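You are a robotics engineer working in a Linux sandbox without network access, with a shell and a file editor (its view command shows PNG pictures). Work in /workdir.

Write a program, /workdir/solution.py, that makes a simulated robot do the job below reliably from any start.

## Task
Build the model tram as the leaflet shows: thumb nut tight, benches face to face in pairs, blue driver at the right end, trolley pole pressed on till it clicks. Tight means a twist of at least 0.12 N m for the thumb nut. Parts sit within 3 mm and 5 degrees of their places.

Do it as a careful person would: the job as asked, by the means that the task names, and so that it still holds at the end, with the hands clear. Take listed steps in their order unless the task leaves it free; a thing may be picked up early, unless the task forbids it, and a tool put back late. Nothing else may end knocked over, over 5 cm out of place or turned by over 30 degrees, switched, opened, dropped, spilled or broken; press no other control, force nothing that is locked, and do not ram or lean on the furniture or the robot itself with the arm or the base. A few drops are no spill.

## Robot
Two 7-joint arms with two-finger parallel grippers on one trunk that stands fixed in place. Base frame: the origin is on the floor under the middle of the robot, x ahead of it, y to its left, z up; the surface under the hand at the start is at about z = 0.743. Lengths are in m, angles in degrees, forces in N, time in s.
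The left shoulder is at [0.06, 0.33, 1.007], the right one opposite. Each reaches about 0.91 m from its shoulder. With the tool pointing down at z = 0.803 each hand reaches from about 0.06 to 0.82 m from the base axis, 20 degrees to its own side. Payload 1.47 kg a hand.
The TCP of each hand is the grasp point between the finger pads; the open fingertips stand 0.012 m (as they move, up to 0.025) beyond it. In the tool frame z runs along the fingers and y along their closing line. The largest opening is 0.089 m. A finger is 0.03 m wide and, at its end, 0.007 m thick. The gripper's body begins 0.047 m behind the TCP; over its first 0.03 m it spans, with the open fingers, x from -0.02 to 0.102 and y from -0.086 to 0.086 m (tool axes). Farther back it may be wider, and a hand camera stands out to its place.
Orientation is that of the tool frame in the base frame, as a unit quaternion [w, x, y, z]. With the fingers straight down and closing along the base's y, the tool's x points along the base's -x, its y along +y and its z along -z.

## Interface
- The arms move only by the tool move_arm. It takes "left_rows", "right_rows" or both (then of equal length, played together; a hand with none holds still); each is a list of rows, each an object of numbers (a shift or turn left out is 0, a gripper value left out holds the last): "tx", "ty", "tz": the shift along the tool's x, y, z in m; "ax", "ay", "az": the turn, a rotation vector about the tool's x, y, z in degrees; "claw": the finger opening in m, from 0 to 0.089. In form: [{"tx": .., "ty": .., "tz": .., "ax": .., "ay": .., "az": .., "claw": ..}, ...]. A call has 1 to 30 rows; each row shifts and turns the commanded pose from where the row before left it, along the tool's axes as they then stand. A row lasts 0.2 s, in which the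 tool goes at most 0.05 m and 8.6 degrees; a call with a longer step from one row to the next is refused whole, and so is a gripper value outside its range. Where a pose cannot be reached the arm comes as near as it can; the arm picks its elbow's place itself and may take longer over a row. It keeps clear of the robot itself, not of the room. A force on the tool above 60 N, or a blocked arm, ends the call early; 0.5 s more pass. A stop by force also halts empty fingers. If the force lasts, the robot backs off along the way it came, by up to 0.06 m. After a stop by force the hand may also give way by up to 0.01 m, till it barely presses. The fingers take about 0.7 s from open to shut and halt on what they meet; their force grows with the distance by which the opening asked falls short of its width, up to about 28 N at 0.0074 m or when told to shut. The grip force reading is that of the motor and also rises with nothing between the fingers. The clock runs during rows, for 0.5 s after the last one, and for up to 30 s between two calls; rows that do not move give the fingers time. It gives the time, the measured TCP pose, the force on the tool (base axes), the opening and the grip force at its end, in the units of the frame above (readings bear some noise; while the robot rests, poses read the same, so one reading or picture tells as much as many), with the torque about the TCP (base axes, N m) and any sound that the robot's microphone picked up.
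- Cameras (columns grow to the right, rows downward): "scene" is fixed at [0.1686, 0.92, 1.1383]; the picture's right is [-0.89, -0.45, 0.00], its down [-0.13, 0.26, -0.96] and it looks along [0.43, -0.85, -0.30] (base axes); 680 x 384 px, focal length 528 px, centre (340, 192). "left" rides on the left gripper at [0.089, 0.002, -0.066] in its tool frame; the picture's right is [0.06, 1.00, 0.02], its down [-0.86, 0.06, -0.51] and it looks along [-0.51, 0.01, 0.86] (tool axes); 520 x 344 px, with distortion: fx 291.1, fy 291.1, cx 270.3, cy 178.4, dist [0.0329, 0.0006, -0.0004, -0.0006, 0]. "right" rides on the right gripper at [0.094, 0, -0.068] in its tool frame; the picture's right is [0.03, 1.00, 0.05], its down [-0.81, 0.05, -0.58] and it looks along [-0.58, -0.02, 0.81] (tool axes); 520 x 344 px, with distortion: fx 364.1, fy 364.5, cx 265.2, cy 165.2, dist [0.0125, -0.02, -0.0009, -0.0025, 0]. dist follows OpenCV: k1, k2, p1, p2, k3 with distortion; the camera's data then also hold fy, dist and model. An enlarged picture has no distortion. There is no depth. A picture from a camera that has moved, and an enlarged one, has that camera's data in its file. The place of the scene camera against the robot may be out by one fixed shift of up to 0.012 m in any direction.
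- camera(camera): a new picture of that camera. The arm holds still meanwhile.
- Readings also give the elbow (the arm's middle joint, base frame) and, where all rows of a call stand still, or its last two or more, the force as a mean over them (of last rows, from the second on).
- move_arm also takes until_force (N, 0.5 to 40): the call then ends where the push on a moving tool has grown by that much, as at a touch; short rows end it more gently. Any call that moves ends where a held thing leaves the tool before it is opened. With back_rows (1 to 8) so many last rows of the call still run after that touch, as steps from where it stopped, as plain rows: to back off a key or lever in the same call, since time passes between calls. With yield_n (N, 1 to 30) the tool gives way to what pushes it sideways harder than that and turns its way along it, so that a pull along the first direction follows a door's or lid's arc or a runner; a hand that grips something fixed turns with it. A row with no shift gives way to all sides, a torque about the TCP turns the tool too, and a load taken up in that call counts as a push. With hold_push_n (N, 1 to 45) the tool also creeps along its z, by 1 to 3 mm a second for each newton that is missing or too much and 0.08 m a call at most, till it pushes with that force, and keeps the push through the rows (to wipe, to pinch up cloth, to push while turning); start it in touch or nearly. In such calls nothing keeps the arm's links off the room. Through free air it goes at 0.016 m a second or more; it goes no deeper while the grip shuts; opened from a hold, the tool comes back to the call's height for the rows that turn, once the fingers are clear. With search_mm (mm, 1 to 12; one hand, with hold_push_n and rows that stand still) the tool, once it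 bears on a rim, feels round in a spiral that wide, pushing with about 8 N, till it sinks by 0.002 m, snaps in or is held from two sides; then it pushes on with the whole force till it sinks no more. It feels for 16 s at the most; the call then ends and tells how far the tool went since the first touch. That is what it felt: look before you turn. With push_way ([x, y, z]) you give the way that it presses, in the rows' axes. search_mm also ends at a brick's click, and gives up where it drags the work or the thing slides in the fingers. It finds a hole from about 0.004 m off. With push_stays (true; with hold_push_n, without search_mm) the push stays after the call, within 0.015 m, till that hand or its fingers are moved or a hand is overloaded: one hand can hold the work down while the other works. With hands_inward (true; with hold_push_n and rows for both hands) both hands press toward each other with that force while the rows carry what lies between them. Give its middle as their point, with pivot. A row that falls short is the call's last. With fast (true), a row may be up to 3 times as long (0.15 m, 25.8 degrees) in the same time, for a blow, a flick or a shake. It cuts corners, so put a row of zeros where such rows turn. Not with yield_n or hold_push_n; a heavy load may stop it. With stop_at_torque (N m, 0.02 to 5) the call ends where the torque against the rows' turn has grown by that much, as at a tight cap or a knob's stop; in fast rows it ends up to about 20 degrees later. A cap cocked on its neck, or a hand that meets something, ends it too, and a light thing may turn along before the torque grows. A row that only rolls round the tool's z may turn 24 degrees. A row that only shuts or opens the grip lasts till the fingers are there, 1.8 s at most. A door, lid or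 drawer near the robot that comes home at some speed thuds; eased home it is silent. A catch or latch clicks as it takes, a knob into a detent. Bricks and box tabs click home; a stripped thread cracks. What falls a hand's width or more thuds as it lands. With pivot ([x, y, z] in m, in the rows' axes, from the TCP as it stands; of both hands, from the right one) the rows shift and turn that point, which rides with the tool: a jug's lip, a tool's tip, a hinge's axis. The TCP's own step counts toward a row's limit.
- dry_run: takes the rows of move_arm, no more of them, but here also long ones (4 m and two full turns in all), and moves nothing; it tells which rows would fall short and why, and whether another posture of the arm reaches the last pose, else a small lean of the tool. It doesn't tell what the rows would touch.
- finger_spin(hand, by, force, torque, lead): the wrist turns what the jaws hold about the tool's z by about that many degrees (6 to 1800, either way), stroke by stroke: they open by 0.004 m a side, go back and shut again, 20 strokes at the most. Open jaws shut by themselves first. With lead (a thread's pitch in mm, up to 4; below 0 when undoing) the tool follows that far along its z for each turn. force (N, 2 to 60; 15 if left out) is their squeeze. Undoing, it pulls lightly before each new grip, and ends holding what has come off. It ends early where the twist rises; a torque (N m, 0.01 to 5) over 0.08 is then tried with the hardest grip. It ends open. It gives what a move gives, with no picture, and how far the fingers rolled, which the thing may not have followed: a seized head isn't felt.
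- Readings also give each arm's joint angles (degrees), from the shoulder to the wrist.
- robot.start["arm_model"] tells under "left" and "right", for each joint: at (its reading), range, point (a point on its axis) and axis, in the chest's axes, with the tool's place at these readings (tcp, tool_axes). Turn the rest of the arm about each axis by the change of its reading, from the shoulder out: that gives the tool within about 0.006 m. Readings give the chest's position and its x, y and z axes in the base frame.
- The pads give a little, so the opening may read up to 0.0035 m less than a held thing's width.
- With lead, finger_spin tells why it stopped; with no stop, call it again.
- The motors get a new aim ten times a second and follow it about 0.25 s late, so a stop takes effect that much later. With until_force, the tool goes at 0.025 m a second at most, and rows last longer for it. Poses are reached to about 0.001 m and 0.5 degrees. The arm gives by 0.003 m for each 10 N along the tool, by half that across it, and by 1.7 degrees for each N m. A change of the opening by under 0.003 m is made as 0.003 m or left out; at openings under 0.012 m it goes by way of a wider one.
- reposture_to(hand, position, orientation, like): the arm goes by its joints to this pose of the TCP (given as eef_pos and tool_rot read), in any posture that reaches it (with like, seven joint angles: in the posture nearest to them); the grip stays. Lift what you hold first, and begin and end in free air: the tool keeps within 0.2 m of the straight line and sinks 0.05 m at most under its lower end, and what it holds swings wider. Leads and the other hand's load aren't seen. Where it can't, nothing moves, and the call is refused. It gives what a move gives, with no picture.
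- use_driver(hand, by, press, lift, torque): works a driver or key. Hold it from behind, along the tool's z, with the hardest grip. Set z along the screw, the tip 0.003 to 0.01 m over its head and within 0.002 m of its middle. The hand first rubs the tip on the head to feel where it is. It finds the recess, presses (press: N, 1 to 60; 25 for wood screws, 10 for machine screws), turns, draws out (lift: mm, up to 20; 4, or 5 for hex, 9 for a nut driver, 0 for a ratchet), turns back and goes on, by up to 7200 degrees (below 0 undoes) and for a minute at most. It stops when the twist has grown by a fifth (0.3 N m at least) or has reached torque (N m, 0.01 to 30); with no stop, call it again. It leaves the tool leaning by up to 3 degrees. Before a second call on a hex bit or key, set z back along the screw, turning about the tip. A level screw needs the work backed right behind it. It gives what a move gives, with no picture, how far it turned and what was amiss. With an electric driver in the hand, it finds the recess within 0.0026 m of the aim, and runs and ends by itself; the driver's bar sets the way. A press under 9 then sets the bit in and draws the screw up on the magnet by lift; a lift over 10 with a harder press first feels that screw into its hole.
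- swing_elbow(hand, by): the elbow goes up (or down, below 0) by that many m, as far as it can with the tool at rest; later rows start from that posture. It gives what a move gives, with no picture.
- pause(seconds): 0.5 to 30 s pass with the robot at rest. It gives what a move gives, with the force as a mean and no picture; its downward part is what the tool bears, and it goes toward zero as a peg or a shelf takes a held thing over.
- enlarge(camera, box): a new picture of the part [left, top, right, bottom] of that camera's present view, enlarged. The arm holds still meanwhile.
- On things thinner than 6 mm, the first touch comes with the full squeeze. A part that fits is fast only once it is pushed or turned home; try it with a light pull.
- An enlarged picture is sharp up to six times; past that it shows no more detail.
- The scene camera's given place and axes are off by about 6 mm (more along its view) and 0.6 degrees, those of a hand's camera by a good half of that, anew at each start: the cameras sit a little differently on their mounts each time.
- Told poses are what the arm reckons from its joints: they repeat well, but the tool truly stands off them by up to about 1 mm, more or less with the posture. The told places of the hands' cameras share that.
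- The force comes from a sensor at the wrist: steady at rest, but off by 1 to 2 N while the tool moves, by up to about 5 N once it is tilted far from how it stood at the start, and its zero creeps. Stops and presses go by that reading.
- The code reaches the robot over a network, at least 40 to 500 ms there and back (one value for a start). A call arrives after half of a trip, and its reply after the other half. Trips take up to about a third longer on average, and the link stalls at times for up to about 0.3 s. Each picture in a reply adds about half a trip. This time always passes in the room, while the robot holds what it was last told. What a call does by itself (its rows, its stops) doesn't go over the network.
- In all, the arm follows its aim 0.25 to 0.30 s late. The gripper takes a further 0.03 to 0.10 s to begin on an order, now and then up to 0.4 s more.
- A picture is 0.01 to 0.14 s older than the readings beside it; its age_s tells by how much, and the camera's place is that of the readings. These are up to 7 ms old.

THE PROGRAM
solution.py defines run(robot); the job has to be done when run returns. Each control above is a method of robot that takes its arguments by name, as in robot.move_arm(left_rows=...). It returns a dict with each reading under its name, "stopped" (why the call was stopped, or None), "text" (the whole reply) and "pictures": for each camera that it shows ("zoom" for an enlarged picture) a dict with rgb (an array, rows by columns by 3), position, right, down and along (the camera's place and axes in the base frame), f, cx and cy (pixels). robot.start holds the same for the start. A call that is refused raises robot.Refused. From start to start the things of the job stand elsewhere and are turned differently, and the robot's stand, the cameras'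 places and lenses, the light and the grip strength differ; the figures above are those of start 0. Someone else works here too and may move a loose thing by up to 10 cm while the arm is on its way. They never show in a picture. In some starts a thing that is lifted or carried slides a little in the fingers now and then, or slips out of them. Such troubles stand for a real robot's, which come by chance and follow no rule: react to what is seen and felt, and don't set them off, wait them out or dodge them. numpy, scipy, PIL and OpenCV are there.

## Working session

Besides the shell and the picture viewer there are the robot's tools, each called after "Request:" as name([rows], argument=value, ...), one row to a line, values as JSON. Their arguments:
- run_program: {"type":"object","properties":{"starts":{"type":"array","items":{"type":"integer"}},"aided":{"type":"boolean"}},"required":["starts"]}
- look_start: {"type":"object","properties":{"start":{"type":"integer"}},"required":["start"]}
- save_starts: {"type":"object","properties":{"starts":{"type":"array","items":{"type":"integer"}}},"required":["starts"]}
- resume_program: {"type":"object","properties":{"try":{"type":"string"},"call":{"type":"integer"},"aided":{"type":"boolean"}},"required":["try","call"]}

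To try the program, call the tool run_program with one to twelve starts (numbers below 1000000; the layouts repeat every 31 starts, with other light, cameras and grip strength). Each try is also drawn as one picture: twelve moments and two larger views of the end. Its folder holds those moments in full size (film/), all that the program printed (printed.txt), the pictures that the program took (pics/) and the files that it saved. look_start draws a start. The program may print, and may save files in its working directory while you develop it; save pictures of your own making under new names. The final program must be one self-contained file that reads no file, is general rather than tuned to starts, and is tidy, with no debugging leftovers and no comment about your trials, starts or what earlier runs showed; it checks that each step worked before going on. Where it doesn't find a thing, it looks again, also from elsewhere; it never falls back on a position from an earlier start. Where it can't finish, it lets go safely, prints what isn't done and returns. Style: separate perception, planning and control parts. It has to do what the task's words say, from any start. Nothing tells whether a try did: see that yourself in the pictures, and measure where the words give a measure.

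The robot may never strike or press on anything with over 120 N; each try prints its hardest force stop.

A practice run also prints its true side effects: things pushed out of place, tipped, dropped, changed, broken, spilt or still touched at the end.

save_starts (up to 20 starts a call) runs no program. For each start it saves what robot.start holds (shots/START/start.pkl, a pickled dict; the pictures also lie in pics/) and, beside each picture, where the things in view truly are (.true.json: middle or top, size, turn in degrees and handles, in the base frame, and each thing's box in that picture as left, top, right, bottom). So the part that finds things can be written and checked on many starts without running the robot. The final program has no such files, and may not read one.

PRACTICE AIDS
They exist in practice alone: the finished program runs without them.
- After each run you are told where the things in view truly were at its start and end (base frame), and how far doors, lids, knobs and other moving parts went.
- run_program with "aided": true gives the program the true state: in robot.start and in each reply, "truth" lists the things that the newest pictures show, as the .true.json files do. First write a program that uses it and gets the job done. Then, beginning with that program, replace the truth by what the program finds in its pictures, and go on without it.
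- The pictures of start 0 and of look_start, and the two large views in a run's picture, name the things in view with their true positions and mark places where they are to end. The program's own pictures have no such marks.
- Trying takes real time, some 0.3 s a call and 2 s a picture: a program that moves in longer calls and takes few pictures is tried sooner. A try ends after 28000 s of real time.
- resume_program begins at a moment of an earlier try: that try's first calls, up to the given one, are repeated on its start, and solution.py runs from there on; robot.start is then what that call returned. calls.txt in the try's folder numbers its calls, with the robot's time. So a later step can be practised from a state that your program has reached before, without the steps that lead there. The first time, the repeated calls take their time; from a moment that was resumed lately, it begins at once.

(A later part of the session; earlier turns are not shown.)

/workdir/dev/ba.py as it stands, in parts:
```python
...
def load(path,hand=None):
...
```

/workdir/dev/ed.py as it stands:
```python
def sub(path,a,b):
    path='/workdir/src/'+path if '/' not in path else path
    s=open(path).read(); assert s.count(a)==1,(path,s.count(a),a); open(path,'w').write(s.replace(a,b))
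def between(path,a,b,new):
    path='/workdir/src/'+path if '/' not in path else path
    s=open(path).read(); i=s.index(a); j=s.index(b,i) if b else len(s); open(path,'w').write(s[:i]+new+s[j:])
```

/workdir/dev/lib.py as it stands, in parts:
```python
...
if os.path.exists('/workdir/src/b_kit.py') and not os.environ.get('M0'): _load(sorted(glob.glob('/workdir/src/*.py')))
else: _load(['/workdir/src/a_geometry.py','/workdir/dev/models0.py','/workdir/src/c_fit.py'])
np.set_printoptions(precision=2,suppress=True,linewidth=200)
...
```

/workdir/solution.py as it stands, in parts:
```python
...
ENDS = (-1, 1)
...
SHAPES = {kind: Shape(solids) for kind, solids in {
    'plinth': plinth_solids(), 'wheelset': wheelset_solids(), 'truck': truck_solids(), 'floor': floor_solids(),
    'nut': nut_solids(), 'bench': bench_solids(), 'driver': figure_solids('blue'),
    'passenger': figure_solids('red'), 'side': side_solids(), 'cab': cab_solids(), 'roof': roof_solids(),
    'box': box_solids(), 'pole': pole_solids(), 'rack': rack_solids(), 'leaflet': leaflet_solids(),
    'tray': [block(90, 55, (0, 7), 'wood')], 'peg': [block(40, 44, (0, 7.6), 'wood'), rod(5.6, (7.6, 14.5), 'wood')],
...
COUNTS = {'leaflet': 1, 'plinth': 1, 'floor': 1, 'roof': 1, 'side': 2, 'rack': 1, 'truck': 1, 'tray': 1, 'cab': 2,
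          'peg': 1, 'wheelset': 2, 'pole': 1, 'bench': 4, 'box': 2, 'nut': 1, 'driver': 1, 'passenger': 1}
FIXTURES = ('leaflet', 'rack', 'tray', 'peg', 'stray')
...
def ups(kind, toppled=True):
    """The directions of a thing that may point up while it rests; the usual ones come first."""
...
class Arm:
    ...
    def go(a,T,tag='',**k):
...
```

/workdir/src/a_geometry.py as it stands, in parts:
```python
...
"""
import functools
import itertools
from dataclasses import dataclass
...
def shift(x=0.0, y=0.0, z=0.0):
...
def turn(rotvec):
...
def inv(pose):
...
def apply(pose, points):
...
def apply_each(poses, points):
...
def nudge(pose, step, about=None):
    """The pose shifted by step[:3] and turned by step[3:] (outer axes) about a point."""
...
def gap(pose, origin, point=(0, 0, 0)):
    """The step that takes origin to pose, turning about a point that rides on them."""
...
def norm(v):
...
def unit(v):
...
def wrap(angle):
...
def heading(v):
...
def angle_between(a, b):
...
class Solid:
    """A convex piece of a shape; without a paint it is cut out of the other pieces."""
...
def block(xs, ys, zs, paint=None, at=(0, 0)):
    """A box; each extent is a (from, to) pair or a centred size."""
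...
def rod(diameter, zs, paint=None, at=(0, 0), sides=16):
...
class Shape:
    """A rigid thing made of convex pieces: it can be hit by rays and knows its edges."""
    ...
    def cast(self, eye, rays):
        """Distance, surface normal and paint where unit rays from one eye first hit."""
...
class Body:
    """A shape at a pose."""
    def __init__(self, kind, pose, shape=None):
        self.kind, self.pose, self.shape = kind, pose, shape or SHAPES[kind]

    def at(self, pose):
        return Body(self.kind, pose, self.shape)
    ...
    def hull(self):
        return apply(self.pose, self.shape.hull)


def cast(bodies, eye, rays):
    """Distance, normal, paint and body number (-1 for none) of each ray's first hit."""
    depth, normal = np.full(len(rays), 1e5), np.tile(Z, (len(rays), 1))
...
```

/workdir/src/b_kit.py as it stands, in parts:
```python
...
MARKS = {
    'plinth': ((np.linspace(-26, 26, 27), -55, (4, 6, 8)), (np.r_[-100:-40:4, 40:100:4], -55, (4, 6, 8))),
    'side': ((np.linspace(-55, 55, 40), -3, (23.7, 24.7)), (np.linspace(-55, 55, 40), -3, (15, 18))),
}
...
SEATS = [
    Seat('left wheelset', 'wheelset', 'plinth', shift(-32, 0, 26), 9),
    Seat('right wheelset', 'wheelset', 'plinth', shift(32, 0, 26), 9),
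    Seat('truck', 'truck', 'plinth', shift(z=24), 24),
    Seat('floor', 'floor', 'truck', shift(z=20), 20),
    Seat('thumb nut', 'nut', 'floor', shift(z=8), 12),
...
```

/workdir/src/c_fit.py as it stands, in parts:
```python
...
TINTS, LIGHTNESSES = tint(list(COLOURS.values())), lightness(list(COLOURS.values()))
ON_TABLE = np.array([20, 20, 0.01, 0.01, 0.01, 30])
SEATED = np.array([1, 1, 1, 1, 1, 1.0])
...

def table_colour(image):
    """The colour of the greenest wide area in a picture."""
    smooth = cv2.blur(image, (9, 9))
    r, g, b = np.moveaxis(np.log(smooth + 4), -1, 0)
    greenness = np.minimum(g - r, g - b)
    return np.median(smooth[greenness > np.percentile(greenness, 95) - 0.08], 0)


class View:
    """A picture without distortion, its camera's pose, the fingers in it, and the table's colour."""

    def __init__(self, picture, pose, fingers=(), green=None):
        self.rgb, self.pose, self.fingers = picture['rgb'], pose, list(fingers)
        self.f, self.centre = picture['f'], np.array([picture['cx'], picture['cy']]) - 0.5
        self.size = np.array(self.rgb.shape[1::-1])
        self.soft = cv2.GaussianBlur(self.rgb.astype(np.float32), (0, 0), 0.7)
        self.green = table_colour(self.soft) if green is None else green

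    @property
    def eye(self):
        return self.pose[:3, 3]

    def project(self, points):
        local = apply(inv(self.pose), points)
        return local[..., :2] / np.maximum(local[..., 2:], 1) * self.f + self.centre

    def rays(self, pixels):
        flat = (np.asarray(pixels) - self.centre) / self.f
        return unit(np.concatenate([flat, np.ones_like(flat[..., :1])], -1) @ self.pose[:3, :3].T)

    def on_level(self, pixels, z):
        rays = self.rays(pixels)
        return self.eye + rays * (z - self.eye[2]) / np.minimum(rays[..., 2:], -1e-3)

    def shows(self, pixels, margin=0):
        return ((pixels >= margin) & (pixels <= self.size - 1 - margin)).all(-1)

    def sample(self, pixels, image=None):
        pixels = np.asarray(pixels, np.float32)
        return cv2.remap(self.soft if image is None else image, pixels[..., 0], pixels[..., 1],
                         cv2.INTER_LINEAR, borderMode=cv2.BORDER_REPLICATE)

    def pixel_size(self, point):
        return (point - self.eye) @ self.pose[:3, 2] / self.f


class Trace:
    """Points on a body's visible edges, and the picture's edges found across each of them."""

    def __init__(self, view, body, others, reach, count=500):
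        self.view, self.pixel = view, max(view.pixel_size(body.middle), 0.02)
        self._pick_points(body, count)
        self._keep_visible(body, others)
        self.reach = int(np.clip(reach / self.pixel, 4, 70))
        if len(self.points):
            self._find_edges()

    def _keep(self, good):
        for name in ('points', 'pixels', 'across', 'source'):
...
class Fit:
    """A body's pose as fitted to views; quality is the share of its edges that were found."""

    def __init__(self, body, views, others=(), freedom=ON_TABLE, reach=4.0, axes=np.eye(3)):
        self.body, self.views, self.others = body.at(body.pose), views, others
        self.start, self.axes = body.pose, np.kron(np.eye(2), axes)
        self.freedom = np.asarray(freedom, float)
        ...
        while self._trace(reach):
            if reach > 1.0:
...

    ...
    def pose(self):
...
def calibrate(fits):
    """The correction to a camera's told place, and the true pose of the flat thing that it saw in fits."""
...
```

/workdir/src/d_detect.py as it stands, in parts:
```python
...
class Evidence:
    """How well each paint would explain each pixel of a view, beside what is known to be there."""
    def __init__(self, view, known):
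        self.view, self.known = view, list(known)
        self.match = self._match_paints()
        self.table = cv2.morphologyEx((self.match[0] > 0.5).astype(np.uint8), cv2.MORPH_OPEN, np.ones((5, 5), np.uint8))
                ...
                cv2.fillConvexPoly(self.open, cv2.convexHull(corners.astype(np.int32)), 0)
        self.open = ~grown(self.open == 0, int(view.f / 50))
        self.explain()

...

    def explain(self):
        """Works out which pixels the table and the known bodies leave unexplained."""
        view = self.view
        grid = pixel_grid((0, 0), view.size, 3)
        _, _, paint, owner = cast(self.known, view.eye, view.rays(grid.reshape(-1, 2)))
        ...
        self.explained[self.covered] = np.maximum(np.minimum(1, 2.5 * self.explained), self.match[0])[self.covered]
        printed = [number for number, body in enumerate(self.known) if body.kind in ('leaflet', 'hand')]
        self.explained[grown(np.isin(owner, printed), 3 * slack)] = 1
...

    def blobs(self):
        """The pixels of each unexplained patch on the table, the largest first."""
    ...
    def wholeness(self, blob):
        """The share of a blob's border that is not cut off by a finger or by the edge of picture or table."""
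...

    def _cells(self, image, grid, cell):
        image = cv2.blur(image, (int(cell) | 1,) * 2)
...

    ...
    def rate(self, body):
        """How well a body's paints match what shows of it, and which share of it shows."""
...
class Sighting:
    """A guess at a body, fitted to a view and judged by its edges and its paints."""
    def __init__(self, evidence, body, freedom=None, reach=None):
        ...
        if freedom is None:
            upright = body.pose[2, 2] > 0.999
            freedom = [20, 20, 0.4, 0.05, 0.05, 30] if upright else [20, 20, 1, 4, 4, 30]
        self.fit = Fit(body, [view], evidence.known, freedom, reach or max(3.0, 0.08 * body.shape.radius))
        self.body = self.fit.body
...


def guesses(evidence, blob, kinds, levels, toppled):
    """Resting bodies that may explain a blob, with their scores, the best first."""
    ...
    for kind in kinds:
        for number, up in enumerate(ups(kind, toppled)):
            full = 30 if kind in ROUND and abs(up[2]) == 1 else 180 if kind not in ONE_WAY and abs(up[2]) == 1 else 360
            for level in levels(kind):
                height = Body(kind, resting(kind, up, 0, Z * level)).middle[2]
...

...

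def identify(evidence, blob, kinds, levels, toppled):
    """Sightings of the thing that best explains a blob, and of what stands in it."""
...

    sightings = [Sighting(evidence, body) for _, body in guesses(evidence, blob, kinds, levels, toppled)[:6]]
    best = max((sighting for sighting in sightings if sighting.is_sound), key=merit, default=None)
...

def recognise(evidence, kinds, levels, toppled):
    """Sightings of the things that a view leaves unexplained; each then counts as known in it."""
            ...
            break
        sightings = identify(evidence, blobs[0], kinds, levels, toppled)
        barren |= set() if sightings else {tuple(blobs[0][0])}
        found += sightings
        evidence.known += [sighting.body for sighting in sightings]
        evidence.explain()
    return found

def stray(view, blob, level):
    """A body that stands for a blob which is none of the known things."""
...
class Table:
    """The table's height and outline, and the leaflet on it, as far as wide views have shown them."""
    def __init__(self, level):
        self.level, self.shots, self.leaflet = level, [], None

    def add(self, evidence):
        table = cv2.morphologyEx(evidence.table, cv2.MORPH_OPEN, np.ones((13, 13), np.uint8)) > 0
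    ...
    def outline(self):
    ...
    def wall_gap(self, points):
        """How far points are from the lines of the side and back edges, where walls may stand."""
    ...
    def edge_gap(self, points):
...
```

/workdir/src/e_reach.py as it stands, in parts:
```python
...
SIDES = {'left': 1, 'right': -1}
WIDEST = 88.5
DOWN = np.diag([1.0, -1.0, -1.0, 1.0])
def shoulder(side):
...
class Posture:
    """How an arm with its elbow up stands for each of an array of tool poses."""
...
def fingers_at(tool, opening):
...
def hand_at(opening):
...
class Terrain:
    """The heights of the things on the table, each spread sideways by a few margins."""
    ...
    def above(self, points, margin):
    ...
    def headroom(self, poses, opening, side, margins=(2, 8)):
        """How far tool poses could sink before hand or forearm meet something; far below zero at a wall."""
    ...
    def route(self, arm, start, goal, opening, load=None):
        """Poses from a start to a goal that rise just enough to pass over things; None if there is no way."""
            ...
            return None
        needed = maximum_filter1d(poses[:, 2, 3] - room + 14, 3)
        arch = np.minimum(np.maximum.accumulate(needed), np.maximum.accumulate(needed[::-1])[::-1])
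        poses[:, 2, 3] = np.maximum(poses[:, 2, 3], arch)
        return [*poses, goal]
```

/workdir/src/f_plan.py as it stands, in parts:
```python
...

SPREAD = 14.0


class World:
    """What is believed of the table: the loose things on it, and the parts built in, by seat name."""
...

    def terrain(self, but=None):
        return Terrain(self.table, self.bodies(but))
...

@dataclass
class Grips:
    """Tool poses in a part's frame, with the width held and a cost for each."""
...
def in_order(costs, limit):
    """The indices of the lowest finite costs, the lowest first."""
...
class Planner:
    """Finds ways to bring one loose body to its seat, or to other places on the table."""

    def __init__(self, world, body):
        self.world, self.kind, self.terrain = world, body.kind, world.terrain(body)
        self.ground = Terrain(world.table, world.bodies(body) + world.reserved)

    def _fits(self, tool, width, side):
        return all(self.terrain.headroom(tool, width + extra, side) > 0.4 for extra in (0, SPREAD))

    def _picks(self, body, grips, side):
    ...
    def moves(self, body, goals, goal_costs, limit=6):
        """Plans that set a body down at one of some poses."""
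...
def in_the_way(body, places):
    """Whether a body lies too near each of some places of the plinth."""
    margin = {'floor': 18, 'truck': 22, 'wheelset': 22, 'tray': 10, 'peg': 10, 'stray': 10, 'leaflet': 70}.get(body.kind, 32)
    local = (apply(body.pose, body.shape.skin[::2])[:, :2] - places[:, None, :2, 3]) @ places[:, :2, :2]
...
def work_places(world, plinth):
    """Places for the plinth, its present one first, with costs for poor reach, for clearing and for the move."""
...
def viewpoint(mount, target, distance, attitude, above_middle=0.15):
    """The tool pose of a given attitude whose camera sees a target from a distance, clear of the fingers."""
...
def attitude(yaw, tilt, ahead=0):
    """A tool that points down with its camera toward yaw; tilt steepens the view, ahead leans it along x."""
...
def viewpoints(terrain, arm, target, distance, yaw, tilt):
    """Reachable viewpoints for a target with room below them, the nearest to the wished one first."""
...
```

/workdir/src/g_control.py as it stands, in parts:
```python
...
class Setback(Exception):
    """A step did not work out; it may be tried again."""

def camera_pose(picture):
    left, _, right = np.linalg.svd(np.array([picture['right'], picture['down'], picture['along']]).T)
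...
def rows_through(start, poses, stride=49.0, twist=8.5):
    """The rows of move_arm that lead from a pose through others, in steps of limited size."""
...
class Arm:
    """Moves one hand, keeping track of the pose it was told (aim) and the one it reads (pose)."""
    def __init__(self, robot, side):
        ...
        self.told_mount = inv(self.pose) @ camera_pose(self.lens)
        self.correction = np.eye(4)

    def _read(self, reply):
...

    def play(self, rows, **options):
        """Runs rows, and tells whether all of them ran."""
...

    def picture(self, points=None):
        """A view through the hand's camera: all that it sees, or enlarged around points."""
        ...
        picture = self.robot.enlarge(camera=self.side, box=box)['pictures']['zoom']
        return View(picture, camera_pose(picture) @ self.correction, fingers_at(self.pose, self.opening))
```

```bash
cd /workdir/dev && python3 - <<'EOF'
from ed import *
# ---- detection: levels from what lies under a blob
sub('d_detect.py',"body.kind in ('leaflet', 'hand')]","body.kind == 'leaflet']")
sub('d_detect.py','''    def _cells(self, image, grid, cell):''','''    def levels(self, blob, table_level):
        """The heights of the level surfaces that lie behind a blob."""
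        rays = self.view.rays(blob[::1 + len(blob) // 300])
        depth, normal, _, owner = cast(self.known, self.view.eye, rays)
        heights = np.where(owner < 0, table_level, self.view.eye[2] + depth * rays[:, 2])[normal[:, 2] > 0.99]
        values, counts = np.unique(heights.round(1), return_counts=True)
        return [values[k] for k in np.argsort(-counts)[:3] if counts[k] > 0.1 * len(heights)] or [table_level]

    def _cells(self, image, grid, cell):''')
sub('d_detect.py',"for level in levels(kind):","for level in levels:")
sub('d_detect.py',"def identify(evidence, blob, kinds, levels, toppled):","def identify(evidence, blob, kinds, table_level, toppled):")
sub('d_detect.py',"    sightings = [Sighting(evidence, body) for _, body in guesses(","    levels = evidence.levels(blob, table_level)\n    sightings = [Sighting(evidence, body) for _, body in guesses(")
sub('d_detect.py',"def recognise(evidence, kinds, levels, toppled):","def recognise(evidence, kinds, table_level, toppled):")
sub('d_detect.py',"identify(evidence, blobs[0], kinds, levels, toppled)\n        barren |= set() if sightings else {tuple(blobs[0][0])}\n",
 "[sighting for sighting in identify(evidence, blobs[0], kinds, table_level, toppled)\n                     if not any(sighting.body.is_same(body) for body in evidence.known)]\n        if not sightings:\n            barren.add(tuple(blobs[0][0]))\n")
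sub('d_detect.py',"        self.level, self.shots, self.leaflet = level, [], None\n","        self.level, self.shots, self.leaflet = level, [], None\n        self.frame, self.low, self.high = shift(250), np.array([0, -500]), np.array([600, 500])\n")
sub('a_geometry.py','''        self.kind, self.pose, self.shape = kind, pose, shape or SHAPES[kind]
''','''        self.kind, self.pose, self.shape = kind, pose, shape or SHAPES[kind]
        self.examined = False
''')
sub('a_geometry.py','''    @property
    def middle(self):''','''    def is_same(self, other):
        return self.kind == other.kind and norm(self.middle - other.middle) < 11

    @property
    def middle(self):''')
# ---- world
between('f_plan.py',"    def terrain(self, but=None):","@dataclass\nclass Grips",'''    def known(self, but=None):
        return [body for body in self.bodies(but) if body.kind != 'stray']

    def terrain(self, but=None):
        return Terrain(self.table, self.bodies(but))

    def of_kind(self, kind):
        return [body for body in self.loose if body.kind == kind]

    def left_to_build(self, kind):
        return COUNTS[kind] - sum(body.kind == kind for body in self.model.values())

    def note(self, new):
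        """Takes in a body that was seen, in place of any stray that stood for it."""
        self.loose = [body for body in self.loose if not new.is_same(body) and
                      (body.kind != 'stray' or norm((body.middle - new.middle)[:2]) > body.shape.radius)] + [new]

    def place_of(self, seat):
        return self.model[seat.base].pose @ seat.pose

    def move_model(self, part, pose):
        """Moves the whole model so that one of its parts gets a pose."""
        change = pose @ inv(part.pose)
        for body in self.model.values():
            body.pose = change @ body.pose


''')
sub('f_plan.py',"SPREAD = 14.0\n","SPREAD = 14.0\nBACKED_OFF = shift(z=-45)\n")
sub('f_plan.py',"""        return all(self.terrain.headroom(tool, width + extra, side) > 0.4 for extra in (0, SPREAD))
""","""        approach = np.array([tool, tool @ shift(z=-20), tool @ BACKED_OFF])
        return self.terrain.headroom(tool, width, side) > 0.4 \\
            and self.terrain.headroom(approach, width + SPREAD, side).min() > 0.4
""")
sub('f_plan.py',"""    def __init__(self, world, body):
        self.world, self.kind, self.terrain = world, body.kind, world.terrain(body)
        self.ground = Terrain(world.table, world.bodies(body) + world.reserved)
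""","""    def __init__(self, world, body, ignored=None, kept_free=()):
        others = [other for other in world.bodies(body) if other is not ignored]
        self.world, self.kind, self.terrain = world, body.kind, Terrain(world.table, others)
        self.ground = Terrain(world.table, [*others, *world.reserved, *kept_free])
""")
sub('e_reach.py',"""        needed = maximum_filter1d(poses[:, 2, 3] - room + 14, 3)
        arch = np.minimum(np.maximum.accumulate(needed), np.maximum.accumulate(needed[::-1])[::-1])
        poses[:, 2, 3] = np.maximum(poses[:, 2, 3], arch)
        return [*poses, goal]
""","""        needed = maximum_filter1d(poses[:, 2, 3] - room + 14, 3)
        arch = np.minimum(np.maximum.accumulate(needed), np.maximum.accumulate(needed[::-1])[::-1])
        poses[:, 2, 3] = np.maximum(poses[:, 2, 3], arch)
        posture = Posture(poses, arm.side)
        poses[:, :2, 3] -= unit((posture.wrist - shoulder(arm.side))[:, :2]) * np.maximum(0, posture.stretch - 644)[:, None]
        return [poses[0], *poses, poses[-1], goal]
""")
# ---- arm
sub('g_control.py',"        self.correction = np.eye(4)\n","        self.correction, self.green = np.eye(4), None\n        self.load, self.width, self.parked = None, 0.0, False\n")
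between('g_control.py',"    def play(self, rows","    def picture(self",'''    @property
    def carried(self):
        return self.load.at(self.pose @ self.load.pose)

    def play(self, rows, **options):
        """Runs rows, and tells whether all of them ran."""
        for first in range(0, len(rows), 30):
            self._read(self.robot.move_arm(**{f'{self.side}_rows': rows[first:first + 30]}, **options))
            if self.stopped:
                self.aim = self.pose
                return False
        return True

    def follow(self, poses, stride=49.0):
        """Goes through poses in free air."""
        rows = rows_through(self.aim, poses, stride) + [{}]
        self.aim, self.parked = poses[-1], False
        if not self.play(rows):
            raise Setback(f'the {self.side} arm was stopped: {self.stopped}')
        miss = gap(self.pose, self.aim)
        if norm(miss[:3]) > 8 or norm(miss[3:]) > 3:
            self.aim = self.pose
            raise Setback(f'the {self.side} arm fell short')

    def can_follow(self, poses):
        some = [poses[k] for k in np.unique(np.linspace(0, len(poses) - 1, 28).round().astype(int))]
        reply = self.robot.dry_run(**{f'{self.side}_rows': rows_through(self.aim, some, 2000, 180)})
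        return 'every row is in reach' in reply['text']

    def aim_for(self, goal):
        """What to tell the arm so that it ends at a goal, given how far it now stands off its aim."""
        return nudge(goal, gap(self.aim, self.pose))

    def settle(self, goal, tolerance):
        """Comes down on a near goal, again and again till it is met: the arm ignores very small steps."""
        for _ in range(4):
            miss = gap(goal, self.pose)
            if norm(miss * (1, 1, 0.3, 1, 1, 1)) < tolerance:
                break
            aim = self.aim_for(goal)
            self.follow([shift(z=2) @ aim, shift(z=2) @ aim, aim, aim], 15)

    def feel(self, goal, stride, force=4.0):
        """Goes straight toward a goal, and tells whether it touched something on the way."""
        aim = self.aim_for(goal)
        rows, self.aim = rows_through(self.aim, [aim], stride), aim
        return not self.play(rows, until_force=force)

    def raise_elbow(self):
        """Swings the elbow back up where it has drifted to a side."""
        way, elbow = unit(Posture(self.pose, self.side).wrist - shoulder(self.side)), self.elbow - shoulder(self.side)
        hinge = unit(np.cross(Z, way))
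        if abs(heading((elbow @ np.cross(way, hinge), elbow @ hinge))) > 25:
            self._read(self.robot.swing_elbow(hand=self.side, by=0.3))
            self.aim = self.pose

    def spin(self, angle, **options):
        self._read(self.robot.finger_spin(hand=self.side, by=angle, **options))
        self.aim = self.pose

    def set_opening(self, opening):
        self.play([{'claw': float(np.clip(opening, 0, WIDEST)) / 1000}])

    def holds(self):
        """Whether the fingers stand at the width of what they should hold."""
        return max(0.5, self.width - 3.5) < self.opening < self.width + 2

''')
sub('g_control.py',"""        return View(picture, camera_pose(picture) @ self.correction, fingers_at(self.pose, self.opening))
""","""        view = View(picture, camera_pose(picture) @ self.correction, fingers_at(self.pose, self.opening), self.green)
        self.green = view.green
        return view


class Rig:
    \"\"\"Both arms over the table: while one works, the other waits at its own side.\"\"\"

    def __init__(self, robot, world):
        self.world, self.arms = world, {side: Arm(robot, side) for side in SIDES}

    def use(self, side):
        for arm in self.arms.values():
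            if arm.side != side:
                self.park(arm)
        return self.arms[side]

    def nearest(self, point):
        return self.use('left' if point[1] > 0 else 'right')

    def park(self, arm):
        if arm.parked:
            return
        table, outward = self.world.table, SIDES[arm.side]
        spots = [np.r_[apply(turn(Z * outward * angle), X * 370)[:2] + shoulder(arm.side)[:2], table.level + 230]
                 for angle in range(35, -20, -5)]
        self.reach_any(arm, (shift(*spot) @ DOWN for spot in spots if table.wall_gap(spot) > 130))
        arm.raise_elbow()
        arm.parked = True

    def reach_any(self, arm, goals, obstacles=()):
        \"\"\"Goes over the things on the table to the first of some poses to which there is a way.\"\"\"
        terrain = Terrain(self.world.table, [*self.world.bodies(), *obstacles])
        if not arm.load and terrain.headroom(arm.pose, arm.opening, arm.side, (8, 22)) > 8:
            arm.raise_elbow()
        for goal in itertools.islice(goals, 8):
            poses = terrain.route(arm, arm.aim, goal, arm.opening, arm.load)
            if poses and arm.can_follow(poses):
                return arm.follow(poses)
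        raise Setback(f'the {arm.side} arm has no way to its goal')

    def reach(self, arm, goal, obstacles=()):
        self.reach_any(arm, [goal], obstacles)
""")
EOF
cat > ../src/h_eyes.py <<'EOF'


# ======================================================================================
# Control: looking at things
# ======================================================================================

class Eyes:
    """Carries the hand cameras to where they are needed and keeps the world up to date."""
    STATIONS = ((60, 90, 15), (290, -90, 22), (500, -90, 5))
    MORE_STATIONS = ((560, -60, 0), (400, 60, 25), (170, -60, 25), (0, 45, 15))
    CALIBRATION_VIEWS = ((115, 25), (70, -12), (20, 30), (-20, -12), (-70, 30), (-115, -5))

    def __init__(self, rig, world):
        self.rig, self.world, self.table = rig, world, world.table

    def _tour(self, side, stations):
        """Takes an arm to high places over its half of the table, and yields it at each."""
        arm, outward = self.rig.use(side), SIDES[side]
        arm.set_opening(WIDEST)
        for y, yaw, tilt in stations:
            with contextlib.suppress(Setback):
                self.rig.reach_any(arm, (viewpoint(arm.mount, np.array([620, outward * (y - inward), self.table.level]),
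                                                   490, attitude(outward * yaw, tilt, 17), 0) for inward in (0, 60, 120)))
                yield arm

    def _look_at(self, arm, target, distance, yaw, tilt):
        self.rig.reach_any(arm, viewpoints(self.world.terrain(), arm, target, distance, yaw, tilt))

    def get_bearings(self):
        """Finds the table's outline and height, and calibrates both cameras on the tram's floor."""
        self.table.shots, views, sightings = [], {side: [] for side in SIDES}, []
        for side in SIDES:
            self.rig.arms[side].correction = np.eye(4)
            for arm in self._tour(side, self.STATIONS):
                evidence = Evidence(arm.picture(), [])
                views[side].append(evidence.view)
                self.table.add(evidence)
                sightings += [Sighting(evidence, body, AT_ANY_LEVEL) for blob in evidence.blobs()
                              for _, body in guesses(evidence, blob, ['floor'], [self.table.level], False)[:1]]
        floor = max(sightings, key=lambda sighting: sighting.score * sighting.shown, default=None)
        if not floor or not floor.is_sound:
            raise Setback("the tram's floor was not seen")
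        self.table.outline()
        levels = [self._calibrate(self.rig.use(side), floor.body) for side in reversed(SIDES)]
        for side, arm in self.rig.arms.items():
            for view in views[side]:
                view.pose = view.pose @ arm.correction
        self.table.level = np.mean(levels)
        self.table.outline()

    def _calibrate(self, arm, floor):
        """Corrects an arm's camera from views all around the floor, and returns the height that it lies at."""
        fits = []
        for roll, tilt in self.CALIBRATION_VIEWS:
            yaw = heading(floor.middle - shoulder(arm.side)) + SIDES[arm.side] * roll
            self._look_at(arm, floor.middle, 230 + 4 * max(0, 10 - tilt), yaw, tilt)
            view = arm.picture(floor.hull)
            rough = Fit(floor, [view], freedom=AT_ANY_LEVEL, reach=14)
            fits.append(Fit(rough.body, [view], freedom=ANY_POSE, reach=2))
            floor = rough.body if fits[-1].quality > 0.6 else floor
        fits = [fit for fit in fits if fit.quality > 0.6]
        if len(fits) < 5:
            raise Setback(f'the {arm.side} camera could not be calibrated')
        arm.correction, pose = calibrate(fits)
        return pose[2, 3]

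    def survey(self, wanted=None):
        """Looks over the whole table; for a wanted kind, more thoroughly and only till one is found."""
        for stations in (self.STATIONS, self.MORE_STATIONS) if wanted else (self.STATIONS,):
            for side in SIDES:
                for arm in self._tour(side, stations):
                    self.scan(arm, wanted)
                    if self.world.of_kind(wanted):
                        return

    def search_near(self, kind, point):
        """Looks around a point, from several sides, till all loose parts of a kind are accounted for."""
        arm = self.rig.nearest(point)
        arm.set_opening(WIDEST)
        for around in (60, -60, 0):
            yaw = heading(point - shoulder(arm.side)) + around
            self._look_at(arm, np.r_[point[:2], self.table.level], 360, yaw, 15)
            self.scan(arm, kind)
            if len(self.world.of_kind(kind)) >= self.world.left_to_build(kind):
                return

    def scan(self, arm, toppled=None):
        """Takes in all that a camera sees from where it is; one kind of part may lie on any face."""
        world, level = self.world, self.table.level
        wide = Evidence(arm.picture(), world.known())
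        world.loose = [body for body in world.loose if not wide.denies(body)]
        kinds = [kind for kind in COUNTS if world.left_to_build(kind)]
        wide.explain(world.known())
        for blob in wide.blobs():
            spot = wide.view.on_level(blob.mean(0), level)
            if not wide.is_worth_a_look(blob, spot) or self.table.edge_gap(spot) < 0:
                continue
            corners = wide.view.on_level([blob.min(0) - 10, blob.max(0) + 10], level)
            sightings = recognise(Evidence(arm.picture(corners), world.known()), kinds, level, toppled)
            for sighting in sightings:
                world.note(sighting.body)
            wide.explain(world.known())
            if wide.covered[blob[:, 1], blob[:, 0]].mean() < 0.2:
                world.note(stray(wide.view, blob, level))

    def examine(self, body):
        """Looks closer where needed: at the side that a mark is on, or at how a lying thing leans."""
        if body.examined:
            return
        if body.kind in MARKS:
            self._read_mark(body)
        if body.pose[2, 2] < 0.99 and body.kind != 'wheelset':
            arm, views = self.rig.nearest(body.middle), []
            for around in (70, -70):
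                self._look_at(arm, body.middle, 220, heading(body.middle - shoulder(arm.side)) + around, 10)
                views.append(arm.picture(body.surroundings(6)))
            body.pose = self._fit_or_forget(body, views, ANY_POSE / 4, 6)
        body.examined = True

    def _fit_or_forget(self, body, views, freedom, reach):
        fit = Fit(body, views, self.world.known(body), freedom, reach)
        paints, _ = Evidence(views[-1], self.world.known(body)).rate(fit.body)
        if fit.quality + paints < 1.15:
            self.world.loose.remove(body)
            raise Lost(f'the {body.kind} is not where it was', body.kind, body.middle)
        return fit.pose

    def _read_mark(self, body):
        arm = self.rig.nearest(body.middle)
        arm.set_opening(WIDEST)
        outward = heading(body.middle - shoulder(arm.side))
        for face in sorted(ENDS, key=lambda face: abs(abs(wrap(heading(face * body.pose[:3, 1]) - outward)) - 110)):
            self._look_at(arm, apply(body.pose, face * body.shape.high * Y), 240, heading(face * body.pose[:3, 1]), 0)
            view, others = arm.picture(body.surroundings(6)), self.world.known(body)
            body.pose = self._fit_or_forget(body, [view], RESTING, 5)
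            front, back = sorted((body.pose, body.pose @ ABOUT_FACE[body.kind]), key=lambda p: apply(inv(p), view.eye)[1])
            strength = mark_strength(view, body.at(front), others)
            if strength is not None:
                body.pose = Fit(body.at(front if strength > 0.3 else back), [view], others, RESTING, 2).pose
                return
        raise Setback(f'the front of the {body.kind} cannot be seen')

    def locate(self, arm, body):
        """Finds the exact pose of a loose body in front of the hand."""
        body.pose = self._fit_or_forget(body, [arm.picture(body.surroundings(10))], RESTING, 7)

    def check_load(self, arm, views):
        """Finds how the held part sits in the fingers; it may have slid."""
        held, others, axes = arm.carried, self.world.known(), arm.pose[:3, :3]
        steady = Fit(held, views, others, IN_FINGERS, 2, axes)
        slid = Fit(held, views, others, SLIDING, 10, axes)
        best = slid if slid.quality > steady.quality + 0.08 else steady
        if best.quality < 0.35:
            raise Setback(f'the {held.kind} does not sit right in the fingers')
        arm.load.pose = inv(arm.pose) @ best.pose

    def line_up(self, arm, seat, first):
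        """Finds, in the same pictures, the held part and the part that it goes on."""
        base, held = self.world.model[seat.base], arm.carried
        views = [arm.picture()]
        if held.shape.radius < 50:
            views.append(arm.picture(np.vstack([held.hull, held.at(self.world.place_of(seat)).surroundings(8)])))
        self.check_load(arm, views)
        fit = Fit(base, views, [*self.world.known(base), arm.carried], *((RESTING, 6) if first else (UNMOVED, 1.5)))
        if fit.quality > 0.45:
            self.world.move_model(base, fit.pose)
        elif first:
            raise Setback('the model is not where it was')

    def check_seated(self, arm, seat):
        """Makes sure that a part which was let go sits in its place."""
        base, part = self.world.model[seat.base], self.world.model[seat.name]
        views = [arm.picture(part.surroundings(20))]
        fit = Fit(part, views, self.world.known(part), ANY_POSE / 10, 4)
        miss = gap(fit.pose, part.pose, part.shape.middle)
        if fit.quality < 0.45 or norm(miss[:3]) > 2.5 or norm(miss[3:]) > 4:
            self.world.model.pop(seat.name)
            raise Lost(f'the {seat.name} does not sit in its place', seat.kind, part.middle)
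        part.pose = shift(*fit.pose[:2, 3], part.pose[2, 3]) @ turn(Z * heading(fit.pose[:, 0]))
EOF
cat > ../src/i_hands.py <<'EOF'


# ======================================================================================
# Control: taking, handing over, setting down and building in
# ======================================================================================

class Hands:
    """Carries out plans, checking each step by touch and by sight."""

    def __init__(self, rig, eyes, world):
        self.rig, self.eyes, self.world = rig, eyes, world

    def take(self, plan):
        arm, body = self.rig.use(plan.side), plan.body
        arm.set_opening(plan.width + SPREAD)
        expected = body.pose @ plan.grip
        self.rig.reach(arm, expected @ BACKED_OFF)
        self.eyes.locate(arm, body)
        if norm(gap(body.pose @ plan.grip, expected)) > 7:
            raise Changed(f'the {body.kind} lies a little differently')
        self._grasp(arm, body, plan)
        self.world.loose.remove(body)
        arm.follow([shift(z=14) @ arm.aim], 5)
        return arm

    def _grasp(self, arm, body, plan):
        tool = body.pose @ plan.grip
        arm.settle(tool @ BACKED_OFF, 1.0)
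        touched = arm.feel(tool @ shift(z=-5), 5) or arm.feel(tool, 1.5)
        if touched and norm(gap(arm.pose, tool)[:3]) > 3:
            self._back_off(arm)
            raise Setback(f'the fingers met something on their way to the {body.kind}')
        if touched:
            arm.follow([shift(z=1.5) @ arm.aim])
        arm.width = plan.width
        arm.set_opening(0)
        if not arm.holds():
            self._let_go(arm)
            raise Setback(f'the fingers did not close on the {body.kind}')
        nominal = inv(plan.grip)
        arm.load = body.at(nudge(nominal, gap(inv(arm.pose) @ tool, np.eye(4)) * (1, 0, 1, 0, 1, 0), np.zeros(3)))

    def _back_off(self, arm):
        arm.follow([arm.aim @ BACKED_OFF], 12)

    def _let_go(self, arm):
        arm.load = None
        arm.set_opening(arm.width + 10)
        self._back_off(arm)

    def hand_over(self, giver, plan):
        """Lets the other hand take the held part, and returns that arm."""
        onward, taker = plan.onward, self.rig.arms[plan.onward.side]
        self.eyes.check_load(giver, [giver.picture(giver.carried.surroundings(10))])
        self.rig.reach(giver, plan.goal @ inv(giver.load.pose))
        taker.set_opening(onward.width + SPREAD)
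        hand = Body('hand', giver.pose, hand_at(round(giver.opening)).shape)
        self.rig.reach(taker, giver.carried.pose @ onward.grip @ BACKED_OFF, [hand, giver.carried])
        views = [arm.picture(giver.carried.surroundings(10)) for arm in (giver, taker)]
        views[1].fingers += views[0].fingers
        self.eyes.check_load(giver, views)
        self._grasp(taker, giver.carried, onward)
        self._let_go(giver)
        giver.follow([shift(0, 70 * SIDES[giver.side], 30) @ giver.aim])
        return self.rig.use(taker.side)

    def set_down(self, arm, goal):
        """Stands the held part on the table."""
        self.rig.reach(arm, shift(z=14) @ goal @ inv(arm.load.pose))
        self.eyes.check_load(arm, [arm.picture(arm.carried.surroundings(10))])
        tool = goal @ inv(arm.load.pose)
        arm.settle(shift(z=10) @ tool, 1.5)
        arm.feel(shift(z=-4) @ tool, 1.2, 3)
        body = arm.load.at(shift(*(arm.carried.pose - goal)[:2, 3]) @ goal)
        body.examined = True
        self.world.note(body)
        self._let_go(arm)

    def build_in(self, arm, seat, goal):
        """Brings the held part over its seat, lowers it in and lets go."""
        arm.load.pose = arm.load.pose @ inv(goal) @ self.world.place_of(seat)
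        self.rig.reach_any(arm, lookouts(self.world, arm, seat))
        self.eyes.line_up(arm, seat, True)
        entry = self._tool_over(arm, seat, seat.depth + 4)
        arm.settle(shift(z=arm.pose[2, 3] - entry[2, 3]) @ entry, 0.8)
        if arm.feel(entry, 4):
            raise Setback(f'the {seat.name} met something above its place')
        self._insert(arm, seat)
        self.world.model[seat.name] = Body(seat.kind, self.world.place_of(seat))
        self._let_go(arm)
        self.eyes.check_seated(arm, seat)

    def _tool_over(self, arm, seat, height):
        return shift(z=height) @ self.world.place_of(seat) @ inv(arm.load.pose)

    def _height(self, arm, seat):
        return arm.carried.pose[2, 3] - self.world.place_of(seat)[2, 3]

    def _insert(self, arm, seat):
        for attempt in range(6):
            self.eyes.line_up(arm, seat, False)
            arm.settle(self._tool_over(arm, seat, seat.depth + 2.5), 0.15)
            arm.feel(shift(z=-seat.depth - 6.5) @ arm.pose, 1.1)
            if seat.kind == 'nut':
                return self._tighten(arm, seat)
            if seat.kind == 'pole':
                return self._press_on(arm, seat)
            if self._height(arm, seat) < 2:
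                return
            arm.follow([shift(z=3) @ arm.aim])
        raise Setback(f'the {seat.name} does not go in')

    def _tighten(self, arm, seat):
        for _ in range(4):
            arm.spin(1800, lead=1, torque=0.2)
            if 'twist' in arm.text:
                return

    def _press_on(self, arm, seat):
        arm.feel(shift(z=-25) @ arm.pose, 1, 40)
EOF
cat > ../src/j_job.py <<'EOF'


# ======================================================================================
# The job
# ======================================================================================

class GiveUp(Exception):
    """A step keeps failing."""


class Job:
    """Takes the leaflet's steps in their order, trying each again after a setback."""
    ROUGH_TABLE_LEVEL = 743.0

    def __init__(self, robot):
        self.robot, self.world = robot, World(Table(self.ROUGH_TABLE_LEVEL))
        self.rig = Rig(robot, self.world)
        self.eyes = Eyes(self.rig, self.world)
        self.hands = Hands(self.rig, self.eyes, self.world)
        self.failed = []

    def build(self):
        self.persist(self.look_around)
        self.persist(self.set_up_plinth)
        for seat in SEATS:
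            self.persist(functools.partial(self.advance, seat))

    def persist(self, step):
        """Repeats a step till it tells that it is done."""
        self.failed = []
        for _ in range(16):
            try:
                if step():
                    return
            except (Setback, self.robot.Refused) as setback:
                print('Setback:', setback)
                self.recover(setback)
        raise GiveUp('a step keeps failing')

    def recover(self, setback):
        for arm in self.rig.arms.values():
            if arm.load:
                raise GiveUp('holding')
        if isinstance(setback, Lost):
            self.eyes.search_near(setback.kind, setback.point)

    def look_around(self):
        self.eyes.get_bearings()
        self.eyes.survey()
        return True

    def find(self, kind):
        """The loose parts of a kind."""
        if not self.world.of_kind(kind):
            self.eyes.survey(kind)
        if not self.world.of_kind(kind):
            raise GiveUp(f'no {kind} can be found')
        for body in self.world.of_kind(kind):
            self.eyes.examine(body)
        return self.world.of_kind(kind)

    def set_up_plinth(self):
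        """One move toward having the plinth where both arms can build on it."""
        world, plinth = self.world, self.find('plinth')[0]
        places, costs = work_places(world, plinth)
        place = places[[costs.argmin()]]
        world.reserved = [Body('stray', place[0], Shape([block(300, 150, (0, 5), 'wood')]))]
        if costs.argmin() == 0:
            world.loose.remove(plinth)
            world.model['plinth'] = plinth
            return True
        blocker = next((body for body in world.loose if body is not plinth and in_the_way(body, place)[0]), None)
        if blocker:
            self.move_aside(blocker)
        else:
            self.carry_out(self.untried(Planner(world, plinth).moves(plinth, place, np.zeros(1))))
        return False

    def move_aside(self, body, kept_free=()):
        self.eyes.examine(body)
        planner = Planner(self.world, body, kept_free=kept_free)
        self.carry_out(self.untried(planner.moves(body, *planner.spots(body, [body.pose[2, :3]]))))

    def advance(self, seat):
        """One move toward having a part in its seat."""
        bodies = self.find(seat.kind)
        plans = [self.untried(Planner(self.world, body).plans(body, seat)) for body in bodies]
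        if any(plans):
            self.carry_out(min(filter(None, plans), key=lambda plan: plan.cost), seat)
            return seat.name in self.world.model
        for body in bodies:
            neighbours = [other for other in self.world.loose if other is not body and other.kind not in FIXTURES]
            for other in sorted(neighbours, key=lambda other: norm(other.middle - body.middle))[:5]:
                if self.untried(Planner(self.world, body, other).plans(body, seat)):
                    self.move_aside(other, [Body('stray', shift(*body.middle), Shape([rod(320, 1, 'wood')]))])
                    return False
        raise GiveUp(f'no {seat.kind} can be reached')

    def untried(self, plans):
        """The first of some plans whose grip has not failed twice."""
        def failures(plan):
            return sum(side == plan.side and norm(gap(tool, plan.body.pose @ plan.grip)) < 12 for side, tool in self.failed)

        return next((plan for plan in plans if failures(plan) < 2), None)

    def carry_out(self, plan, seat=None):
        if not plan:
            raise GiveUp('there is no way to make room')
        self.failed.append((plan.side, plan.body.pose @ plan.grip))
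        arm = self.hands.take(plan)
        if plan.onward:
            arm, plan = self.hands.hand_over(arm, plan), plan.onward
        if plan.to_seat:
            self.hands.build_in(arm, seat, plan.goal)
        else:
            self.hands.set_down(arm, plan.goal)
        self.failed.pop()

    def finish(self):
        for arm in self.rig.arms.values():
            with contextlib.suppress(Setback, self.robot.Refused):
                self.rig.park(arm)
        missing = [seat.name for seat in SEATS if seat.name not in self.world.model]
        print('Not done: ' + ', '.join(missing) if missing else 'The tram is built.')


def run(robot):
    job = Job(robot)
    try:
        job.build()
    except GiveUp as reason:
        print('Giving up:', reason)
    job.finish()
EOF
python3 - <<'EOF'
from ed import *
sub('a_geometry.py',"import functools\n","import contextlib\nimport functools\n")
sub('a_geometry.py',"""        return apply(self.pose, self.shape.hull)
""","""        return apply(self.pose, self.shape.hull)

    def surroundings(self, margin):
        return (self.hull[:, None] + margin * np.vstack([np.eye(3), -np.eye(3)])).reshape(-1, 3)
""")
between('c_fit.py',"ON_TABLE = ","\n\ndef table_colour",'''
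# How far a fit may shift a body along and turn it about three axes.
ANY_POSE = np.array([20, 20, 20, 30, 30, 30.0])
AT_ANY_LEVEL = np.array([20, 20, 10, 0.01, 0.01, 30])
RESTING = np.array([20, 20, 0.4, 0.01, 0.01, 30])
LYING = np.array([20, 20, 1, 4, 4, 30.0])
SEATED = np.array([1, 1, 0.4, 0.01, 0.01, 1])
UNMOVED = np.array([0.4, 0.4, 0.3, 0.01, 0.01, 0.15])
IN_FINGERS = np.array([1.5, 0.5, 0.6, 0.3, 1, 0.4])
SLIDING = np.array([10, 0.5, 10, 0.5, 15, 0.5])
''')
sub('c_fit.py',"freedom=ON_TABLE","freedom=RESTING")
sub('d_detect.py',"""            upright = body.pose[2, 2] > 0.999
            freedom = [20, 20, 0.4, 0.05, 0.05, 30] if upright else [20, 20, 1, 4, 4, 30]
""","""            freedom = RESTING if body.pose[2, 2] > 0.999 else LYING
""")
sub('d_detect.py',"for number, up in enumerate(ups(kind, toppled)):","for up in ups(kind, kind == toppled):")
sub('d_detect.py',"""        self.view, self.known = view, list(known)
""","""        self.view = view
""")
sub('d_detect.py',"""int(view.f / 50))
        self.explain()""","""int(view.f / 50))
        self.explain(known)""")
sub('d_detect.py',"""    def explain(self):
        \"\"\"Works out which pixels the table and the known bodies leave unexplained.\"\"\"
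        view = self.view
""","""    def explain(self, known):
        \"\"\"Works out which pixels the table and the known bodies leave unexplained.\"\"\"
        view, self.known = self.view, known
""")
sub('d_detect.py',"""        evidence.known += [sighting.body for sighting in sightings]
        evidence.explain()
""","""        evidence.explain(evidence.known + [sighting.body for sighting in sightings])
""")
sub('d_detect.py','''    def levels(self, blob, table_level):''','''    def is_worth_a_look(self, blob, spot):
        """Whether a blob is whole, of a part's size at least, and still unexplained."""
        area = self.strange[blob[:, 1], blob[:, 0]].sum()
        return area > 0.4 * len(blob) and area * self.view.pixel_size(spot) ** 2 > 60 and self.wholeness(blob) > 0.8

    def denies(self, body):
        """Whether a body should show, but does not."""
        score, shown = self.rate(body)
        return shown > 0.9 and score < (-0.7 if body.kind == 'stray' else 0.3)

    def levels(self, blob, table_level):''')
sub('g_control.py','''def camera_pose(picture):''','''class Changed(Setback):
    """A plan no longer fits what is seen."""


class Lost(Setback):
    """A part is no longer at the point where it was."""

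    def __init__(self, reason, kind, point):
        super().__init__(reason)
        self.kind, self.point = kind, point


def camera_pose(picture):''')
open('/workdir/src/f_plan.py','a').write('''

def lookouts(world, arm, seat):
    """Tool poses that hold a part clear above the model, where the camera sees past it to its seat."""
    terrain, tool = world.terrain(), world.place_of(seat) @ inv(arm.load.pose)
    aside = 58 if seat.kind in ('truck', 'floor', 'roof') else 0
    tools = np.array([tool @ shift(y=end * aside) for end in ENDS])
    way = np.array([*tools, tool])
    room = min(terrain.above(apply_each(way @ arm.load.pose, arm.load.shape.skin), 8).min(), -seat.depth)
    tools = shift(z=12 - room) @ tools
    return (tools[k] for (k,) in in_order(Posture(tools, arm.side).strain + norm(tools[:, :2, 3]) / 1000, None))
''')
EOF
cat > log.py <<'EOF'


# ---------------- dev logging ----------------
import pickle, time, traceback, sys, base64, zlib
np.set_printoptions(precision=2,suppress=True,linewidth=220)
_L={'n':0,'t':0,'views':[],'truth':{}}
def log(*a): print(f"[{_L['n']} {_L['t']:.0f}s]",*a,file=_L['f'],flush=True)
class Proxy:
    def __init__(s,r): s._r=r; s.start=r.start; s.Refused=r.Refused
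    def __getattr__(s,name):
        def call(**k):
            _L['n']+=1
            try: r=getattr(s._r,name)(**k)
            except s.Refused as e: log('REFUSED',name,e); raise
            _L['t']=r.get('time_s',_L['t']); tr=r.get('truth')
            if tr: _L['truth']=tr
            std=('time_s','left_','right_','chest','truth')
            extra=[l for l in r['text'].splitlines() if l.strip() and not l.startswith(std)]
            if name in('finger_spin',) or name=='dry_run' and 'every row is in reach' not in r['text'] or name=='move_arm' and (r['stopped'] and 'until_force' not in k or any(w in ' '.join(extra) for w in ('ound','reach','left the','leant','search','slid'))): log('   <',name,' | '.join(extra)[:420])
            return r
        return call
def _wrap(cls,name,before=None,after=None):
    old=getattr(cls,name)
    def new(*a,**k):
        if before: before(*a,**k)
        r=old(*a,**k)
        if after: after(r,*a,**k)
        return r
    setattr(cls,name,new)
def _pack(b): return b and (b.kind,b.pose,None if b.shape is SHAPES.get(b.kind) else [(s.points,s.paint) for s in b.shape.solids],b.examined)
def _unpack(p):
    if not p: return None
    b=Body(p[0],p[1],p[2] and Shape([Solid(*s) for s in p[2]])); b.examined=p[3]; return b
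def _state(job):
    w=job.world; t=w.table
    return dict(loose=[_pack(b) for b in w.loose],model={k:_pack(b) for k,b in w.model.items()},reserved=[_pack(b) for b in w.reserved],table=(t.level,t.frame,t.low,t.high,_pack(t.leaflet)),
      arms={s:dict(aim=a.aim,correction=a.correction,green=a.green,load=_pack(a.load),width=a.width,parked=a.parked) for s,a in job.rig.arms.items()})
def _restore(job,st):
    w=job.world; t=w.table; w.loose=[_unpack(p) for p in st['loose']]; w.model={k:_unpack(p) for k,p in st['model'].items()}; w.reserved=[_unpack(p) for p in st['reserved']]
    t.level,t.frame,t.low,t.high,l=st['table']; t.leaflet=_unpack(l)
    for s,d in st['arms'].items(): job.rig.arms[s].__dict__.update(d); job.rig.arms[s].load=_unpack(d['load'])
def _pic(v,a,*_):
    v.n=_L['n']; _L['views'].append(dict(n=v.n,side=a.side,f=v.f,cx=v.centre[0]+.5,cy=v.centre[1]+.5,pose=v.pose,tool=a.pose,opening=a.opening,green=v.green,tag=sys._getframe(2).f_code.co_name,state=_state(_L['job']),truth=_L['truth']))
_wrap(Arm,'picture',after=_pic)
def _fit(r,f,body,views,*a,**k):
    who=sys._getframe(2).f_code.co_name
    if who!='__init__':
        g=gap(f.pose,body.pose,body.shape.middle); log(f'    fit {who} {body.kind} q={f.quality:.2f} n={f.count}',f.axes.T@g)
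_wrap(Fit,'__init__',after=_fit)
_wrap(World,'note',before=lambda w,b: log('    note',b.kind,b.middle.round(),round(heading(b.pose[:,0])),b.pose[2,:3]))
_wrap(Job,'__init__',after=lambda r,j,*a: _L.update(job=j))
_wrap(Job,'carry_out',before=lambda j,p,seat=None: p and log('PLAN',seat and seat.name,p.side,p.body.kind,p.body.middle.round(),f'cost {p.cost:.1f} w{p.width} lean {angle_between((p.body.pose@p.grip)[:3,2],-Z):.0f}','seat' if p.to_seat else 'handover' if p.onward else p.goal[:3,3].round()))
_wrap(Job,'recover',before=lambda j,s: log('SETBACK',s))
_wrap(Job,'advance',before=lambda j,s: _L['states'].__setitem__(_L['n'],_state(j)))
_wrap(Hands,'_height',after=lambda r,h,a,s: log(f'  HEIGHT {s.name} {r:.2f} F',a.force,'T',a.torque,'off',apply(inv(h.world.place_of(s)),a.carried.pose[:3,3])))
_wrap(Hands,'_grasp',after=lambda r,h,a,b,p: log(f'  grasp {a.opening:.1f}/{p.width}',gap(a.load.pose,inv(p.grip)),a.force))
_wrap(Arm,'settle',after=lambda r,a,g,t: t<.5 and log('    settled',gap(a.pose,g)))
_wrap(Eyes,'_calibrate',after=lambda r,e,a,f: log('CAL',a.side,round(r,2),gap(a.correction,np.eye(4))))
_wrap(Table,'outline',after=lambda r,T: log('TABLE',round(heading(T.frame[:,0]),1),T.frame[:2,3],T.low,T.high,T.leaflet and T.leaflet.middle))
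_ms=mark_strength
def mark_strength(*a):
    r=_ms(*a); log('    mark',a[1].kind,r); return r
_run=run
def run(robot):
    _L.update(f=open('log.txt','w'),states={},n=0,views=[]); t0=time.time()
    try:
        if 'STATE' in globals():
            _L['n']=STATE_N; job=Job(Proxy(robot)); _restore(job,pickle.loads(zlib.decompress(base64.b64decode(STATE))))
            if 'experiment' in globals(): experiment(job)
            else:
                try:
                    for seat in SEATS:
                        if seat.name not in job.world.model: job.persist(functools.partial(job.advance,seat))
                except GiveUp as e: print('Giving up',e)
                job.finish()
        else: _run(Proxy(robot))
    except Exception:
        log(traceback.format_exc()); print(traceback.format_exc()[-1200:])
    finally:
        log('END real',round(time.time()-t0),'cpu',round(time.process_time()))
        pickle.dump(_L['views'],open('views.pkl','wb')); pickle.dump(_L['states'],open('states.pkl','wb'))
EOF
cat build.py; cd .. && python3 dev/build.py dev/log.py && python3 -c "import solution" && python3 -m pyflakes solution.py 2>&1 | head
```

```text
import sys,glob
# usage: build.py [extra files appended...]
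src=''.join(open(f).read() for f in sorted(glob.glob('/workdir/src/*.py')))
for f in sys.argv[1:]: src+='\n\n'+open(f).read()
open('/workdir/solution.py','w').write(src); compile(src,'solution.py','exec'); print(len(src.splitlines()),'lines')
2200 lines
python3.13: No module named pyflakes
```

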